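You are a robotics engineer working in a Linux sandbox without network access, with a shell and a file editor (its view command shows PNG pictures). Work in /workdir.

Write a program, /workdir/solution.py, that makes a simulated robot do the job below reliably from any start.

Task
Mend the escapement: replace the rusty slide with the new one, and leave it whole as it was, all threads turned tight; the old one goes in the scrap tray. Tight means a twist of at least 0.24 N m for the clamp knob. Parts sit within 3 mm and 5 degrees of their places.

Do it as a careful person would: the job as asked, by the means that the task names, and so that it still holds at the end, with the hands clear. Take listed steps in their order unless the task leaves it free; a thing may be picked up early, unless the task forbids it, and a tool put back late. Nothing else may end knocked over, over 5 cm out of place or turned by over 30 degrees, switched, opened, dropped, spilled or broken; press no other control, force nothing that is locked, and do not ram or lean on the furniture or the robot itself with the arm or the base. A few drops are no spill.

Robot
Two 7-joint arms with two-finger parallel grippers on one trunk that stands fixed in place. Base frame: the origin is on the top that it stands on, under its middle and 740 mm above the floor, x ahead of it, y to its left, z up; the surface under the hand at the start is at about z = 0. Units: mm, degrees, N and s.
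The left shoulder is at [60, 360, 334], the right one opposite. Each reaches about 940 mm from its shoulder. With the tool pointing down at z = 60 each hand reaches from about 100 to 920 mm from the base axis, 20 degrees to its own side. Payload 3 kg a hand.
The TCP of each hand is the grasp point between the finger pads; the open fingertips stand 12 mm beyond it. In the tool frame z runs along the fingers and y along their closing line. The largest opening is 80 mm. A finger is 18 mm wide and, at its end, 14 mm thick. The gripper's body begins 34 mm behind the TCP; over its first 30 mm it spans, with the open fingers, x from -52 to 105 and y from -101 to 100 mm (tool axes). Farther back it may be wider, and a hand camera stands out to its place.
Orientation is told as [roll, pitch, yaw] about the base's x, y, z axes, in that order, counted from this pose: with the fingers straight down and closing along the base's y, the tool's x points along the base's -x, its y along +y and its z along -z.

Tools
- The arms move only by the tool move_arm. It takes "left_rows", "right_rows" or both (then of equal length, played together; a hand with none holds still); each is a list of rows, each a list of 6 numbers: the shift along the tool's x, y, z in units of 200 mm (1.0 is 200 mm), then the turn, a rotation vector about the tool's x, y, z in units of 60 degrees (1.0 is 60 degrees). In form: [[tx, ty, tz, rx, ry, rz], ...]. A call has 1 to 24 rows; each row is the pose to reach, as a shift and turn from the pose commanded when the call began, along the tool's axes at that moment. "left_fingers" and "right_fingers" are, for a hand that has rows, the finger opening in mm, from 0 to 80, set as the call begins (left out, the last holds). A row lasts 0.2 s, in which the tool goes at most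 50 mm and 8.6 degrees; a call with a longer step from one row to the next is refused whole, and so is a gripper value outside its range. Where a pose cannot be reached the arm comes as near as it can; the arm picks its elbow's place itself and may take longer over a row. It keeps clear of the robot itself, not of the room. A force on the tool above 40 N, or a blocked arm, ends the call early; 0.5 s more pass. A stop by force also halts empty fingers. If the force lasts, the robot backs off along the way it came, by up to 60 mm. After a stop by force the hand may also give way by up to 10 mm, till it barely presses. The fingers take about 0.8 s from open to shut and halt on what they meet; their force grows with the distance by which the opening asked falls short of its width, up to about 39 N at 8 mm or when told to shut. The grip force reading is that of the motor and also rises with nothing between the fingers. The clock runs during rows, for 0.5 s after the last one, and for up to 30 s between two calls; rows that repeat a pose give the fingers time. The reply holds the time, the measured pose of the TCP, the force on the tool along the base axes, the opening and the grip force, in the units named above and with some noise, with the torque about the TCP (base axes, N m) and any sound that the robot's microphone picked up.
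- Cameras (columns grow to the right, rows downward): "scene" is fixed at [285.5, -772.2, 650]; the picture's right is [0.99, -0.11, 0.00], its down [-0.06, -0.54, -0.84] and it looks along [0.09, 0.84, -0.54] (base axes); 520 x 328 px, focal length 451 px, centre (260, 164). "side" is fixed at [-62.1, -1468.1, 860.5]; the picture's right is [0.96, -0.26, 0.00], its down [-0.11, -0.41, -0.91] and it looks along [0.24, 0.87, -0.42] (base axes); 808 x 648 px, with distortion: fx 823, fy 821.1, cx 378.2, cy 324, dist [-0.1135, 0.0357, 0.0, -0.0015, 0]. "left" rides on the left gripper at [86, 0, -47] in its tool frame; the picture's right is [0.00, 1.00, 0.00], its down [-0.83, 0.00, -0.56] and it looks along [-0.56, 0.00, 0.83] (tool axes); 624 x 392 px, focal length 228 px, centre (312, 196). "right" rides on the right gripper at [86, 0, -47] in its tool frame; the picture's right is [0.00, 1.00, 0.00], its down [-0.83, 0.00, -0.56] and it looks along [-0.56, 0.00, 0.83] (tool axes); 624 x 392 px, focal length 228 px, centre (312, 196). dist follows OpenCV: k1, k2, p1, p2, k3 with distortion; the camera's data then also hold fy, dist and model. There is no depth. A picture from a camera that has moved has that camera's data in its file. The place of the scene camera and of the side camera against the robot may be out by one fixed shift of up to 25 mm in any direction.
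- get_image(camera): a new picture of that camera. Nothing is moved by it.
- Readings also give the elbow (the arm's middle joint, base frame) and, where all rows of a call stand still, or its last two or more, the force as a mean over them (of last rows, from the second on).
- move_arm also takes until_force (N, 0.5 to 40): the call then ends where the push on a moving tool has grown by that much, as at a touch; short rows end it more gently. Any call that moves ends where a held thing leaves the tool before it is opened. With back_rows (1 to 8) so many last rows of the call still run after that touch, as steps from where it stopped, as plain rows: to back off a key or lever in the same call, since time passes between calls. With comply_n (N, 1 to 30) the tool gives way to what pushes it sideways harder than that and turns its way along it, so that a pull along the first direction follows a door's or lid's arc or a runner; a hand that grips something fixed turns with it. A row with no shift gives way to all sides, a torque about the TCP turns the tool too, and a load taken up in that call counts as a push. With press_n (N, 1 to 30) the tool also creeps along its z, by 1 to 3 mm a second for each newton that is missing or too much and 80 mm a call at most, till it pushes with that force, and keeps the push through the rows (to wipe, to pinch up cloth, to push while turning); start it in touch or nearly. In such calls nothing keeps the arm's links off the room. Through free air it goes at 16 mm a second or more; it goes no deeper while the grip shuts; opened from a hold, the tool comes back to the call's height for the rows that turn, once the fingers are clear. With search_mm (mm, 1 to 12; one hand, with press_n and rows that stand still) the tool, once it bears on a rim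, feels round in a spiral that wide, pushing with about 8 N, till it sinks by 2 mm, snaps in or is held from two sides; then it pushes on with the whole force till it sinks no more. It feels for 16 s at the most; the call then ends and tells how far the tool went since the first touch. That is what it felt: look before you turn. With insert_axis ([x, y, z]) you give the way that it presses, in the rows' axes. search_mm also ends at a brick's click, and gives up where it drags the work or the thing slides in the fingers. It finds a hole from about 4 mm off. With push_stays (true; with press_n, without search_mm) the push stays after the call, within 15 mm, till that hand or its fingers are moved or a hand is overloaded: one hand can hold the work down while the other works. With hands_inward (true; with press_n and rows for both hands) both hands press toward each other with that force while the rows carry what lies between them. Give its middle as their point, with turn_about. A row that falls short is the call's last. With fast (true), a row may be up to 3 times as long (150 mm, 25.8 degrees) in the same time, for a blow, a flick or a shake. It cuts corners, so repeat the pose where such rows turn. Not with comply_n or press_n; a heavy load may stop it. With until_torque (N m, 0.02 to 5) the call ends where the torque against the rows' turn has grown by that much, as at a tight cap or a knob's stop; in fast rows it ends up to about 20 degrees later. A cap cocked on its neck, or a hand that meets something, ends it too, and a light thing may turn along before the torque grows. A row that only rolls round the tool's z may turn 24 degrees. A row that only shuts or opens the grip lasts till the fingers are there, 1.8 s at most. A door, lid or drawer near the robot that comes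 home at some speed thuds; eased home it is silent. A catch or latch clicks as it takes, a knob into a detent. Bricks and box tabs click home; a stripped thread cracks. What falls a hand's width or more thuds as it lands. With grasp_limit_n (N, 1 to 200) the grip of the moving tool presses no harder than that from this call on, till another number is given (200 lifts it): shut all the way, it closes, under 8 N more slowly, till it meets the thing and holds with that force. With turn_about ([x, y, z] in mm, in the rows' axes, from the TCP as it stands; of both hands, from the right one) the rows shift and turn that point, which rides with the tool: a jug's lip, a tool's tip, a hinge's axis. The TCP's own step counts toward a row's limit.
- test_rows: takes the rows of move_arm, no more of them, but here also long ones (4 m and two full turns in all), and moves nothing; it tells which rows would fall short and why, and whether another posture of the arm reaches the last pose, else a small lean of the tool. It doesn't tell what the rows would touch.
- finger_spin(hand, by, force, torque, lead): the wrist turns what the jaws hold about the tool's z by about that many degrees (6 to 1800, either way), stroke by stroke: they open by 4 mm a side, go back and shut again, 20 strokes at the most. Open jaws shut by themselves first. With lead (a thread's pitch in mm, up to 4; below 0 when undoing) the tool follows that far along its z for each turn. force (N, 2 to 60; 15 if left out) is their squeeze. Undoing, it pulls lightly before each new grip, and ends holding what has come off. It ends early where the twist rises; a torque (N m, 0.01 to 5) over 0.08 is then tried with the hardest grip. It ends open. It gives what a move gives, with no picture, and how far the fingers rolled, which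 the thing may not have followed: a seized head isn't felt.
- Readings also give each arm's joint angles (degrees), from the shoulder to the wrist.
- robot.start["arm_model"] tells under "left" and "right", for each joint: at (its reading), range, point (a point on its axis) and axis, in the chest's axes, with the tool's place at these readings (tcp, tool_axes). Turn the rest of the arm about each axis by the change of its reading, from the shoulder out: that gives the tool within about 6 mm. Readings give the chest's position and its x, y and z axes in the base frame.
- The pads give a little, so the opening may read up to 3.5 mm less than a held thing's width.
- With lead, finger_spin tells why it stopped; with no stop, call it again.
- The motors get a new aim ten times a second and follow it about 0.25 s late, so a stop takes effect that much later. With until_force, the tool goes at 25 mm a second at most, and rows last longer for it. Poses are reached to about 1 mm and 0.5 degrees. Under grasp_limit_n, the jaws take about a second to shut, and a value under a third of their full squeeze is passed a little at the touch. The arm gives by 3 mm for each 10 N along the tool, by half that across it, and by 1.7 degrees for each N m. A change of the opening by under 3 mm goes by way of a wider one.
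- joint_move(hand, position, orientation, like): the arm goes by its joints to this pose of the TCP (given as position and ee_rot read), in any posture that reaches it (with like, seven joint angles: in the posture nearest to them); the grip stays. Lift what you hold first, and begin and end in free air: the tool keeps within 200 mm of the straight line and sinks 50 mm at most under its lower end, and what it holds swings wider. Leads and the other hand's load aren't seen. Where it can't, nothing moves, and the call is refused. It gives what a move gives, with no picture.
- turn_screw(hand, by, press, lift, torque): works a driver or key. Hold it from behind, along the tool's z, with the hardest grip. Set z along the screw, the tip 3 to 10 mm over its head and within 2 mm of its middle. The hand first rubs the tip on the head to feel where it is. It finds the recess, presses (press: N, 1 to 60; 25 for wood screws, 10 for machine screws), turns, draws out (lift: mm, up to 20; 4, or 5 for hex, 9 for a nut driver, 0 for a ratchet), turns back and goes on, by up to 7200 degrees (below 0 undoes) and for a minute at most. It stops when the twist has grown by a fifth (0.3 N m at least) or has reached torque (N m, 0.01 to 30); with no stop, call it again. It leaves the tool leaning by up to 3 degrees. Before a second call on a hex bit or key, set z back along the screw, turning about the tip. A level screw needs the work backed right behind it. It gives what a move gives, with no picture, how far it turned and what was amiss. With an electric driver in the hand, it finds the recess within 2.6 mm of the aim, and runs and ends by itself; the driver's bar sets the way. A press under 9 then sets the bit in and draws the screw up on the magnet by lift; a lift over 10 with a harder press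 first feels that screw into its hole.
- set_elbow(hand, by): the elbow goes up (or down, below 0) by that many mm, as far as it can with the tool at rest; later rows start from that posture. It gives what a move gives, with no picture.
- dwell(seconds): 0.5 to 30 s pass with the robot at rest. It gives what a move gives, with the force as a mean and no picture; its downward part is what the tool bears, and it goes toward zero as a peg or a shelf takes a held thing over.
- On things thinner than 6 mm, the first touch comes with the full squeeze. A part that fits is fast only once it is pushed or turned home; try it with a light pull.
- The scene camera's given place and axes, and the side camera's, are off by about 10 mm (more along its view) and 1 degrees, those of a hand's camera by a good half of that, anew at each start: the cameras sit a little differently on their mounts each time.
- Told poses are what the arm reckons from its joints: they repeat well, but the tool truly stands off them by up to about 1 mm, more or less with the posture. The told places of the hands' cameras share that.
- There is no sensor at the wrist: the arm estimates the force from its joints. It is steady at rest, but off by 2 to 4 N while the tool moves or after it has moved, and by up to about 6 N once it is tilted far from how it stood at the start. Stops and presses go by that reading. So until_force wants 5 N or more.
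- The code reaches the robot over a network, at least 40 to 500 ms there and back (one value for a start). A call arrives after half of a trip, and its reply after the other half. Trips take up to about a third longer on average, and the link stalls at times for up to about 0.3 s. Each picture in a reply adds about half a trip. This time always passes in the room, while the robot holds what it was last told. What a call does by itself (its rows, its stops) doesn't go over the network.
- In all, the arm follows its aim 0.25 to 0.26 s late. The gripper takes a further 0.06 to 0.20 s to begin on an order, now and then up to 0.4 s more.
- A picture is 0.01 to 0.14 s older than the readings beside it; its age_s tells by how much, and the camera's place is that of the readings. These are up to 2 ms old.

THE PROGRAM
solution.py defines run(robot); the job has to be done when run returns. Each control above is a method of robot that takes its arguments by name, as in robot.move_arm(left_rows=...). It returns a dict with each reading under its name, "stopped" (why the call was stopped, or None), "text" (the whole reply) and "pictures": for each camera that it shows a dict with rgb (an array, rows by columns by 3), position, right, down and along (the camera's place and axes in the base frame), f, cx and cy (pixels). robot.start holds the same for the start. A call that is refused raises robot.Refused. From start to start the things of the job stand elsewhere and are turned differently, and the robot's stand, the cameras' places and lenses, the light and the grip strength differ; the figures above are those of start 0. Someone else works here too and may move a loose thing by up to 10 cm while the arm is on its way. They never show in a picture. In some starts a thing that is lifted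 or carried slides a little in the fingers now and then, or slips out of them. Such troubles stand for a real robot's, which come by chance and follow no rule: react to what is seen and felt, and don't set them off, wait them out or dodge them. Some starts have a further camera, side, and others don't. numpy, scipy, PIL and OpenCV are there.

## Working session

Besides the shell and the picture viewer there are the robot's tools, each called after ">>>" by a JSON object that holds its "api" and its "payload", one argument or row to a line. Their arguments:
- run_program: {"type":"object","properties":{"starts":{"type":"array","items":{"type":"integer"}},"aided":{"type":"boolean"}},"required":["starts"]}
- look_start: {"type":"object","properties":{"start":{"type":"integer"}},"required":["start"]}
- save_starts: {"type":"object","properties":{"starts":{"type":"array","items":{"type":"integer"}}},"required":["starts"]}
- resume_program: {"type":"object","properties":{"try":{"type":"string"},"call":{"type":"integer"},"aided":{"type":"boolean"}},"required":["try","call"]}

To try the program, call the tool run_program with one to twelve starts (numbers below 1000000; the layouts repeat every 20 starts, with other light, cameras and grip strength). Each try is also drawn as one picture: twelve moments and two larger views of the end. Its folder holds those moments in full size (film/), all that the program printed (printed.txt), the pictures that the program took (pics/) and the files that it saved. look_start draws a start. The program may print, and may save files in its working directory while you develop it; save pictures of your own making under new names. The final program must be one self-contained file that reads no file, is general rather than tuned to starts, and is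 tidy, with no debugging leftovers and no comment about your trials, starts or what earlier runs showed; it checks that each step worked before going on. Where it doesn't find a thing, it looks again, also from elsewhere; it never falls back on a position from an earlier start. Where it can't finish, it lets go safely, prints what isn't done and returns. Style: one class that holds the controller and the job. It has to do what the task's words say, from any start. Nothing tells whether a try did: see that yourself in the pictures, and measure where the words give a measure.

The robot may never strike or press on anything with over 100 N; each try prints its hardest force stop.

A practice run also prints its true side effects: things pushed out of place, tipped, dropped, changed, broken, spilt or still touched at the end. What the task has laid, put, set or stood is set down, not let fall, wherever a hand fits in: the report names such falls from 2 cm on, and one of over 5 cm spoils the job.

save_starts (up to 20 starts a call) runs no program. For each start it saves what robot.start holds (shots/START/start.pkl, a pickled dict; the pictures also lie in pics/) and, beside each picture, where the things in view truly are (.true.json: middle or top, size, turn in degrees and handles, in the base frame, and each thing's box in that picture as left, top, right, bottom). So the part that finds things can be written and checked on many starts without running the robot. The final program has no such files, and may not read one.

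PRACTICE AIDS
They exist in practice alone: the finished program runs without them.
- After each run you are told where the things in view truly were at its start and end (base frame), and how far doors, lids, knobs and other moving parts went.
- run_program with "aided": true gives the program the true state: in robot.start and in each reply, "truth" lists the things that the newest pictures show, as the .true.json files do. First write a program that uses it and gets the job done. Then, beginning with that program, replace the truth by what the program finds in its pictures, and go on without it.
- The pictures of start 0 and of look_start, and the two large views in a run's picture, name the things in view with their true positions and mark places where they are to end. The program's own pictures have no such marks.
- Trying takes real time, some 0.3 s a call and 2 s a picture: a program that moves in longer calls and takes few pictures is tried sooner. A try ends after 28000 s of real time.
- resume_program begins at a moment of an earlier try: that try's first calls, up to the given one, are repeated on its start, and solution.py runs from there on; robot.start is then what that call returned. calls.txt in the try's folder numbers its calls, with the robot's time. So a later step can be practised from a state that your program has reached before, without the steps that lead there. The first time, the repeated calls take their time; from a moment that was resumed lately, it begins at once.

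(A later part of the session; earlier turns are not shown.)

View /workdir/v/a.png

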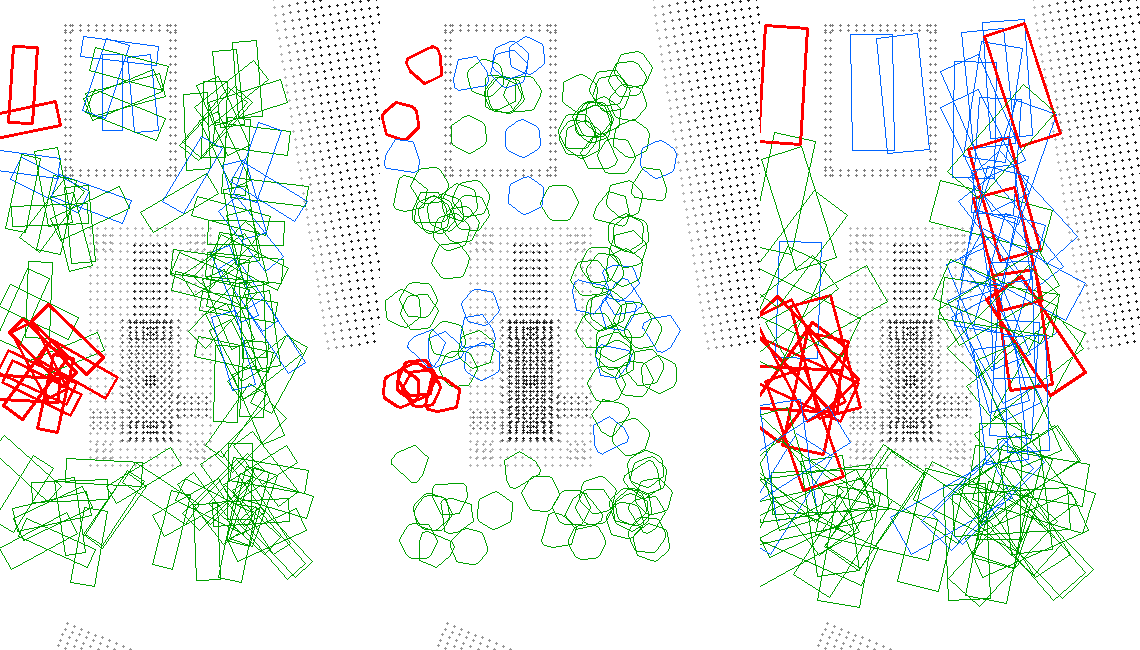

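```bash
cd /workdir; wc dev/job.py; cat dev/mk; ls
```

```text
 1289  7775 66056 dev/job.py
#!/bin/bash
# mk [p max]: dev solution.py; with p, the test rig lets go of carried parts
cd /workdir; cat dev/job.py dev/wrap.py > solution.py; [ -n "$1" ] && echo "_DROP = ($1, $2)" >> solution.py; python3 -c "import ast;ast.parse(open('solution.py').read())"
dev
pics
runs
shots
solution.py
start0
v
```

```bash
cd /workdir; sed -n 1,420p dev/job.py
```

```text
"""Mend the escapement: exchange its rusty slide for the new one.

Lengths are in mm, angles in degrees, and poses are 4 x 4 matrices in the base frame.
A part's frame lies in the middle of its underside, with x along its length. The seat
frame lies on the table under the escapement's stud, with x away from the cylinder.
"""

from dataclasses import dataclass
from itertools import product
from types import SimpleNamespace

import cv2
import numpy as np
from numpy.linalg import inv, norm
from scipy import ndimage
from scipy.optimize import least_squares
from scipy.spatial.transform import Rotation


def frame(x=0.0, y=0.0, z=0.0, yaw=0.0):
    """A level pose."""
    c, s = np.cos(np.radians(yaw)), np.sin(np.radians(yaw))
    return np.array([[c, -s, 0, x], [s, c, 0, y], [0, 0, 1, z], [0, 0, 0, 1.0]])


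def motion(step):
    """The pose given by a shift and a rotation vector."""
    pose = np.eye(4)
    pose[:3, :3] = cv2.Rodrigues(np.radians(np.array(step[3:], float)))[0]
    pose[:3, 3] = step[:3]
    return pose


def step_between(start, end):
    """The shift and rotation vector from one pose to another, in the axes of the first."""
    change = inv(start) @ end
    return np.r_[change[:3, 3], Rotation.from_matrix(change[:3, :3]).as_rotvec(degrees=True)]


def raised(pose, height):
    return frame(z=height) @ pose


def placed(pose, points):
    return np.asarray(points, float) @ pose[:3, :3].T + pose[:3, 3]


def heading(pose):
    return np.degrees(np.arctan2(-pose[0, 1], pose[1, 1]))


def wrapped(angle):
    return (angle + 180) % 360 - 180


def tilt(pose):
    return np.degrees(np.arccos(np.clip(pose[2, 2], -1, 1)))


def levelled(pose, z=0.0):
    return frame(*pose[:2, 3], z, np.degrees(np.arctan2(pose[1, 0], pose[0, 0])))


def stands(pose):
    """Whether a part is upright on the table."""
    return tilt(pose) < 12 and abs(pose[2, 3]) < 5


def prism(outline, *levels):
    """The corners of a convex solid: an outline repeated at each (height, scale)."""
    return np.array([(x * scale, y * scale, z) for z, scale in levels for x, y in outline])


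def rectangle(length, width):
    return [(x * length / 2, y * width / 2) for x in (-1, 1) for y in (-1, 1)]


def ring(angles, radii):
    return np.c_[np.cos(np.radians(angles)) * radii, np.sin(np.radians(angles)) * radii]


def roof(x0, x1, y0, y1, z):
    """Points that cover the top of a block."""
    return np.array([(x, y, z) for x in np.linspace(x0, x1, int((x1 - x0) / 8) + 2)
                     for y in np.linspace(y0, y1, int((y1 - y0) / 8) + 2)])


@dataclass(frozen=True, eq=False)
class Part:
    name: str
    size: tuple         # length, width, height
    solids: dict        # for each of its colours, the convex pieces that have it
    middle: float       # height of the middle of the piece that is gripped
    grip: float = 0.0   # height of the TCP over its underside
    seat: float = 0.0   # height of its underside in the escapement

    @property
    def colour(self):
        return next(iter(self.solids))

    @property
    def corners(self):
        return np.vstack([piece for pieces in self.solids.values() for piece in pieces])

    def turned(self, turn):
        """The change of its pose by a rotation vector about its middle."""
        return frame(z=self.middle) @ motion((0, 0, 0, *turn)) @ frame(z=-self.middle)

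    def settled(self, pose):
        """The pose turned so that it lies on the side that it would fall to."""
        up = pose[2, :3]
        side = np.arange(3) == np.argmax(abs(up) / np.square(self.size))
        if self.size[0] == self.size[1] and not side[2]:
            side[:2] = True
        axis = np.cross(up * side, up) / norm(up * side)
        return pose @ self.turned(np.degrees(axis) / np.sinc(np.arcsin(norm(axis)) / np.pi))


LOBES = np.r_[-30:31:10, 150:211:10]
BAR = [prism(rectangle(76, 24), (0, 1), (20, 1))]
KNOB = Part('clamp knob', (36, 36, 30), {
    'red': [prism(ring(LOBES + turn, 17.5 + 1.5 * np.cos(np.radians(6 * LOBES))),
                  (17.5, 1), (26.6, 1), (30, 0.82)) for turn in (30, 90, 150)],
    'brass': [prism(ring(np.r_[0:360:20], 9), (0, 1), (17.5, 1))]}, middle=23, grip=19, seat=72.5)
COVER = Part('cover plate', (116, 42, 10), {'blue': [prism(rectangle(116, 42), (0, 1), (10, 1))]},
             middle=5, grip=13.5, seat=63)
OLD_SLIDE = Part('rusty slide', (76, 24, 20), {'rust': BAR}, middle=10, grip=17, seat=42)
NEW_SLIDE = Part('new slide', (76, 24, 20), {'brass': BAR}, middle=10, grip=17, seat=42)
TRAY = Part('scrap tray', (150, 110, 30),
            {'yellow': [prism(rectangle(150, 100) + rectangle(140, 110), (0, 0.95), (30, 1))]}, middle=15)

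TRAY_FLOOR = 4.0
TRAY_RIM = np.vstack([roof(-75, 75, y, y + 5, 30) for y in (-55, 50)]
                     + [roof(x, x + 5, -55, 55, 30) for x in (-75, 70)])
CYLINDER_CAPS = np.array([[-74.6, 0.0, 63.0], [-112.6, 0.0, 63.0]])
STUD_TOP = 86.0
OVER_RAILS = 63.7       # the lowest TCP at which the fingertips clear the slide's guide rails
THREAD_START = 80.0
THREAD_PITCH = 1.25
TIGHT = 0.45            # N m; well above the 0.24 that is asked for
ESCAPEMENT = np.vstack([
    roof(-152, 85, -60, 60, 8), *(roof(x - 7, x + 7, y - 7, y + 7, 14) for x in (-138, 71) for y in (-47, 47)),
    roof(-60, 60, -28, 28, 42), roof(-41, 41, -19, 19, 50), roof(-4, 4, -4, 4, STUD_TOP),
    *(roof(x - 8, x + 8, -20, 20, 63) for x in (-50, 50)), *(roof(x - 3, x + 3, -3, 3, 76) for x in (-49, 49)),
    roof(-135, -58, -16, 16, 65), roof(17, 35, 27, 56, 45), roof(32, 48, -57, -28, 30)])
LEAFLET_SIZE = (200.0, 440.0, 270.0)

HANDS = ('left', 'right')
DOWN = np.diag([-1.0, 1.0, -1.0, 1.0])
GAZE = motion([0, 0, 0, 0, 20, 0]) @ DOWN   # leans the hand so that its camera looks down more steeply
HOME = {'left': frame(350, 500, 480) @ DOWN, 'right': frame(430, -520, 380) @ DOWN}
LOOKOUTS = [('right', 320, -70), ('right', 260, -70), ('right', 420, -70), ('right', 500, -330),
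            ('left', 340, 100), ('left', 420, -120), ('right', 440, -600), ('left', 330, 560)]
FITTING_TURN = {'left': 0, 'right': 180}    # the hand's yaw on a part that it fits
HAND_BODY = [(-52, 40, 101, -34), (0, 105, 45, -32)]    # in tool axes: from x, to x, half width, z of the underside
HAND_CORNERS = np.array([(x, y, z) for *ends, half, z in HAND_BODY for x in ends for y in (-half, half)])
HAND_HULL = np.vstack([HAND_CORNERS, HAND_CORNERS - (0, 0, 80), prism(ring(np.r_[0:360:45], 55), (-290, 1))])
WRIST = (0.0, 0.0, -207.0)  # in tool axes
WRIST_OFFSET = 88.0         # from there across to the end of the forearm
ARM_LENGTH = 700.0          # from the shoulder to the end of the forearm, with the elbow still bent
LEAN = (-28.0, 55.0)        # how far the hand can lean about its closing line with the fingers near the table
ASKEW = [(0, 0), (10, 0), (-10, 0), (0, 20), (0, -20)]  # rolls and turns off a square grip
STROKE = (-120.0, 60.0)     # the hand's yaw on the escapement at both ends of a stroke on the knob
MARGIN = 10.0
CARRY_HEIGHT = 60.0
LOOK_HEIGHT = 85.0
MOST_STEPS = 70
MOST_SETBACKS = 20

# How far a fit may move a pose along and about three axes; 0 holds it.
LYING = (50, 50, 0, 0, 0, 50)
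LEVEL = (50, 50, 20, 0, 0, 50)
FREE = (50, 50, 50, 50, 50, 50)
HELD = (10, 1.5, 10, 1, 10, 1)

# The share of an outline that a picture has to bear out.
WELL_SEEN = 0.6
HALF_SEEN = 0.35


class EscapementRepair:
    """Takes the escapement apart, swaps the slides and puts it together again.

    A step that goes wrong raises RuntimeError. The hands are then got clear, what is missing is
    looked for, and the job goes on from the state that it is in.
    """

    def __init__(self, robot):
        self.robot = robot
        self.state = dict(robot.start)
        self.aim = {hand: self.tcp(hand) for hand in HANDS}
        self.mount = {}
        self.camera_error = {hand: np.eye(4) for hand in HANDS}
        self.model = robot.start['arm_model']
        self.shoulder = {hand: np.array(self.model[hand]['point'][0][:2]) for hand in HANDS}
        self.seat = {}
        self.leaflet = np.empty((0, 3))
        self.wall = np.inf
        self.fitted = {KNOB, COVER, OLD_SLIDE}
        self.places = {}    # the poses of loose things
        self.missing = {}   # the last known poses of things that have to be looked for
        self.held = None
        self.scrapped = False
        self.tight = False
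        self.stalled = None  # a hand that has fallen short of its goal
        self.choice = None  # the hand and goal last chosen
        self.failed = []    # choices after which something went wrong

    # ---------------------------------------------------------------- moving

    def tcp(self, hand):
        pose = frame(*self.state[hand + '_position'])
        pose[:3, :3] = Rotation.from_euler('xyz', self.state[hand + '_ee_rot'], degrees=True).as_matrix()
        return pose @ DOWN

    def rows(self, hand, poses):
        """The rows that lead through these poses, with turns of over 180 degrees kept whole."""
        rows = [np.zeros(6)]
        for pose in poses:
            step = step_between(self.aim[hand], pose)
            if step[3:] @ rows[-1][3:] < 0 and norm(step[3:] - rows[-1][3:]) > 180:
                step[3:] *= 1 - 360 / norm(step[3:])
            rows.append(step)
        return [(step / (200, 200, 200, 60, 60, 60)).tolist() for step in rows[1:]]

    def play(self, hand, poses, fingers=None, **options):
        """Runs the hand through closely spaced poses; tells why it stopped early, if it did."""
        if fingers is not None:
            options[hand + '_fingers'] = float(fingers)
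        for first in range(0, len(poses), 24):
            batch = poses[first:first + 24]
            self.state.update(self.robot.move_arm(**{hand + '_rows': self.rows(hand, batch)}, **options))
            error = step_between(batch[-1], self.tcp(hand))
            if self.state['stopped'] or norm(error[:3]) > 9 or norm(error[3:]) > 5:
                self.aim[hand] = self.tcp(hand)
                self.stalled = None if self.state['stopped'] else hand
                return self.state['stopped'] or 'out of reach'
            self.aim[hand] = batch[-1]
        return None

    def move(self, hand, *goals, stride=45.0, swing=8.0, **options):
        """Goes straight from goal to goal; tells why it stopped early, if it did."""
        poses, here = [], self.aim[hand]
        for goal in goals:
            step = step_between(here, goal)
            count = int(max(norm(step[:3]) / stride, norm(step[3:]) / swing)) + 1
            poses += [here @ motion(step * (i + 1) / count) for i in range(count)]
            here = goal
        return self.play(hand, poses, **options)

    def go(self, hand, *goals, **options):
        """A move through free air, which has to arrive. The next one makes up for a share of its error."""
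        stopped = self.move(hand, *goals, goals[-1], **options)
        if stopped:
            raise RuntimeError(f'the {hand} hand did not arrive ({stopped})')
        self.aim[hand] = goals[-1] @ motion(0.4 * step_between(goals[-1], self.tcp(hand)))

    def feel(self, hand, goal, beyond=0.0, force=8.0, stride=3.5):
        """Creeps down to the goal, slowest at the end, and a little beyond; tells whether something was touched."""
        here = self.aim[hand]
        step = step_between(here, goal)
        length = max(norm(step[:3]), norm(step[3:]), 1)
        to_go = np.r_[np.arange(length - stride, 4.5, -stride), np.linspace(min(3, length), -beyond, int(beyond / 1.5) + 3)]
        return bool(self.play(hand, [here @ motion(step * (1 - rest / length)) for rest in to_go], until_force=force))

    def descend(self, hand, goal):
        """Creeps down to the goal, which has to be reached."""
        if self.feel(hand, goal, force=10) and self.tcp(hand)[2, 3] > goal[2, 3] + 2.5:
            raise RuntimeError(f'the {hand} hand was stopped on its way down')

    def rise(self, hand, height):
        climb = height - self.aim[hand][2, 3]
        if climb > 0:
            top = self.drawn_in(hand, raised(self.aim[hand], climb))
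            self.go(hand, raised(self.aim[hand], min(climb, 45)), top, stride=20.0)

    def set_fingers(self, hand, opening, force=200.0):
        self.play(hand, [self.aim[hand]], fingers=opening, grasp_limit_n=force)

    # ---------------------------------------------------------------- planning

    def polar(self, hand, pose):
        """Distance and bearing from the hand's shoulder."""
        x, y = pose[:2, 3] - self.shoulder[hand]
        return np.hypot(x, y), np.degrees(np.arctan2(y, x))

    def wrist_turn(self, hand, goal):
        """The change of yaw to the goal that suits the last joint, and the room left to that joint."""
        low, high = self.model[hand]['range'][-1]
        sense = np.sign(self.model[hand]['axis'][-1][2])
        sweep = self.polar(hand, goal)[1] - self.polar(hand, self.aim[hand])[1]
        middle = sweep + sense * ((low + high) / 2 - self.state[hand + '_joint angles'][-1])
        off_middle = wrapped(heading(goal) - heading(self.aim[hand]) - middle)
        return middle + off_middle, (high - low) / 2 - abs(off_middle)

    def drawn_in(self, hand, pose):
        """The pose, shifted as far as the arm's length and the wall call for."""
        arm = placed(pose, WRIST) - self.state['chest position'] - self.model[hand]['point'][1]
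        across = arm - (arm @ pose[:3, 2]) * pose[:3, 2]
        excess = max(norm(arm - WRIST_OFFSET * across / norm(across)) - ARM_LENGTH, 0)
        pose = frame(*-excess * arm[:2] / norm(arm[:2])) @ pose
        return frame(min(self.wall - placed(pose, HAND_HULL)[:, 0].max(), 0)) @ pose

    def obstacles(self, without=None, robot=False):
        """Points on top of all that stands on the table."""
        points, poses = [self.leaflet], dict(self.places)
        if self.seat:
            points.append(placed(self.seat['right'], ESCAPEMENT))
            poses.update({part: raised(self.seat['right'], part.seat) for part in self.fitted})
        poses.pop(without, None)
        for part, pose in poses.items():
            x, y, top = np.multiply(part.size, (0.5, 0.5, 1))
            faces = TRAY_RIM if part is TRAY else np.vstack([roof(-x, x, -y, y, z) for z in (0, top)])
            points.append(placed(pose, faces))
        if robot:
            column = np.c_[ring(np.r_[0:360:10], 70), np.full(36, 140)]
            points += [column + (x, y, 0) for x, y in (*self.shoulder.values(), (0, 0))]
        return np.vstack(points)

    def clearance(self, hand, pose, obstacles, opening=80.0, loaded=False):
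        """The gap between the obstacles and the hand, the wrist and the forearm."""
        near = obstacles[norm(obstacles[:, :2] - pose[:2, 3], axis=1) < 300]
        if not len(near):
            return 100.0
        if tilt(pose) < 165:
            near = np.vstack([near - (0, 0, depth) for depth in (0, 18, 36)])
        boxes = [(-9, 9, opening / 2 + 14, 12), (-13, 13, opening / 2 + 25, -8), (-15, 15, opening / 2 + 45, -20)]
        if loaded:
            load = placed(self.held.pose, self.held.part.corners)
            boxes.append((load[:, 0].min(), load[:, 0].max(), abs(load[:, 1]).max(), load[:, 2].max() + 8))
        x, y, z = placed(inv(pose), near).T
        gaps = [np.maximum([np.maximum(x0 - x, x - x1), abs(y) - half, z - z1], 0)
                for x0, x1, half, z1 in boxes + HAND_BODY]
        wrist = placed(pose, (0, 0, -140))
        inward, aside, up = placed(inv(frame(*wrist, self.polar(hand, pose)[1] + 180)), near).T
        gaps.append(np.maximum([-40 - inward, abs(aside) - 80, 0.6 * np.maximum(inward - 140, 0) - up], 0))
        return norm(gaps, axis=1).min()

    def free_height(self, hand, pose, obstacles):
        """The least height, from that of the pose up, at which the hand and its load are clear."""
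        loaded = bool(self.held) and self.held.hand == hand
        while pose[2, 3] < 330 and self.clearance(hand, pose, obstacles, loaded=loaded) < MARGIN:
            pose = raised(pose, 5)
        return pose[2, 3]

    def route(self, hand, goal):
        """Way points to the goal that keep off the shoulder and over the obstacles; a part is carried low."""
        here = self.aim[hand]
        turn = self.wrist_turn(hand, goal)[0]
        lean = step_between(frame(yaw=turn) @ here, goal) * (0, 0, 0, 1, 1, 1)
        least = min(self.polar(hand, here)[0], self.polar(hand, goal)[0], 380)
        count = min(int(max(norm((goal - here)[:2, 3]) / 40, abs(turn) / 15)) + 1, 20)
        way = []
        for share in np.linspace(0, 1, count + 1):
            reach = (here + share * (goal - here))[:2, 3] - self.shoulder[hand]
            pose = frame(yaw=share * turn) @ here @ motion(share * lean)
            pose[:3, 3] = (*(self.shoulder[hand] + reach * max(least / norm(reach), 1)), 0)
            way.append(pose)
        obstacles = self.obstacles()
        climb = 2 * np.linspace(0, norm((goal - here)[:2, 3]), len(way))
        heights = np.minimum(here[2, 3] + climb, goal[2, 3] + climb[::-1])
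        heights = np.clip(heights, CARRY_HEIGHT, CARRY_HEIGHT if self.held else max(here[2, 3], goal[2, 3], 100))
        way = [self.drawn_in(hand, raised(pose, z)) for pose, z in zip(way, heights)]
        heights = np.array([self.free_height(hand, pose, obstacles) for pose in way])
        heights[[0, -1]] = np.maximum(heights[[0, -1]], (here[2, 3], goal[2, 3]))
        way = [raised(pose, z - pose[2, 3]) for pose, z in zip(way, ndimage.maximum_filter1d(heights, 3))]
        return [way[0], *way, way[-1], goal]

    def comfort(self, hand, goal, obstacles, opening, loaded=False):
        """How well the hand can stand at the goal; below zero it can't."""
        near = min(self.polar(hand, goal @ frame(z=z))[0] for z in (0, -280))
        ease = min(self.wrist_turn(hand, goal)[1] - 5, near - 295, (820 - self.polar(hand, goal)[0]) / 3, 30)
        if ease < 0 or not np.allclose(self.drawn_in(hand, goal), goal):
            return -1.0
        return min(ease, self.clearance(hand, goal, obstacles, opening, loaded) - 3)

    def best_in_reach(self, options):
        """Of options with a merit, a hand and a goal, the best one that the hand can come to from above."""
        def demerit(option):
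            return 30 * sum(hand == option.hand and (abs(goal - option.goal) < (0.2, 0.2, 0.2, 15)).all()
                            for hand, goal in self.failed) - option.merit

        for option in sorted(options, key=demerit)[:40]:
            hand = option.hand
            self.turn_to(hand, option.goal)
            way = self.route(hand, raised(option.goal, option.above))[1:-2] + [option.goal]
            if 'fall short' not in self.robot.test_rows(**{hand + '_rows': self.rows(hand, way)})['text']:
                self.choice = hand, option.goal
                return option
        return None

    def travel(self, hand, goal, **options):
        self.go(hand, *self.route(hand, goal), stride=35.0 if self.held else 48.0, **options)

    def at_home(self, hand):
        return norm((self.aim[hand] - HOME[hand])[:3, 3]) < 20

    def swing(self, hand, goal):
        """Brings a free arm into an easy posture, high up and facing the goal."""
        self.rise(hand, 370)
        bearing = float(self.polar(hand, goal)[1])
        facing = bearing * float(np.sign(self.model[hand]['axis'][0][2]))
        self.state.update(self.robot.joint_move(
            hand=hand, position=[*(self.shoulder[hand] + ring([bearing], 440)[0]).tolist(), 430.0],
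            orientation=[0.0, 0.0, bearing], like=[facing, 0.0, 0.0, 120.0, 0.0, 70.0, 0.0]))
        self.aim[hand] = self.tcp(hand)

    def turn_to(self, hand, goal):
        """Sends the other hand home. If this one is free and its arm twisted away from the goal, swings it round."""
        other = HANDS[hand == 'left']
        if not self.at_home(other):
            self.travel(other, HOME[other])
        shoulder, _, twist = self.state[hand + '_joint angles'][:3]
        facing = self.polar(hand, goal)[1] * np.sign(self.model[hand]['axis'][0][2])
        if not self.held and (abs(twist) > 75 or (self.aim[hand][2, 3] > 370 and abs(facing - shoulder) > 35)):
            self.swing(hand, goal)

    # ---------------------------------------------------------------- seeing

    @staticmethod
```

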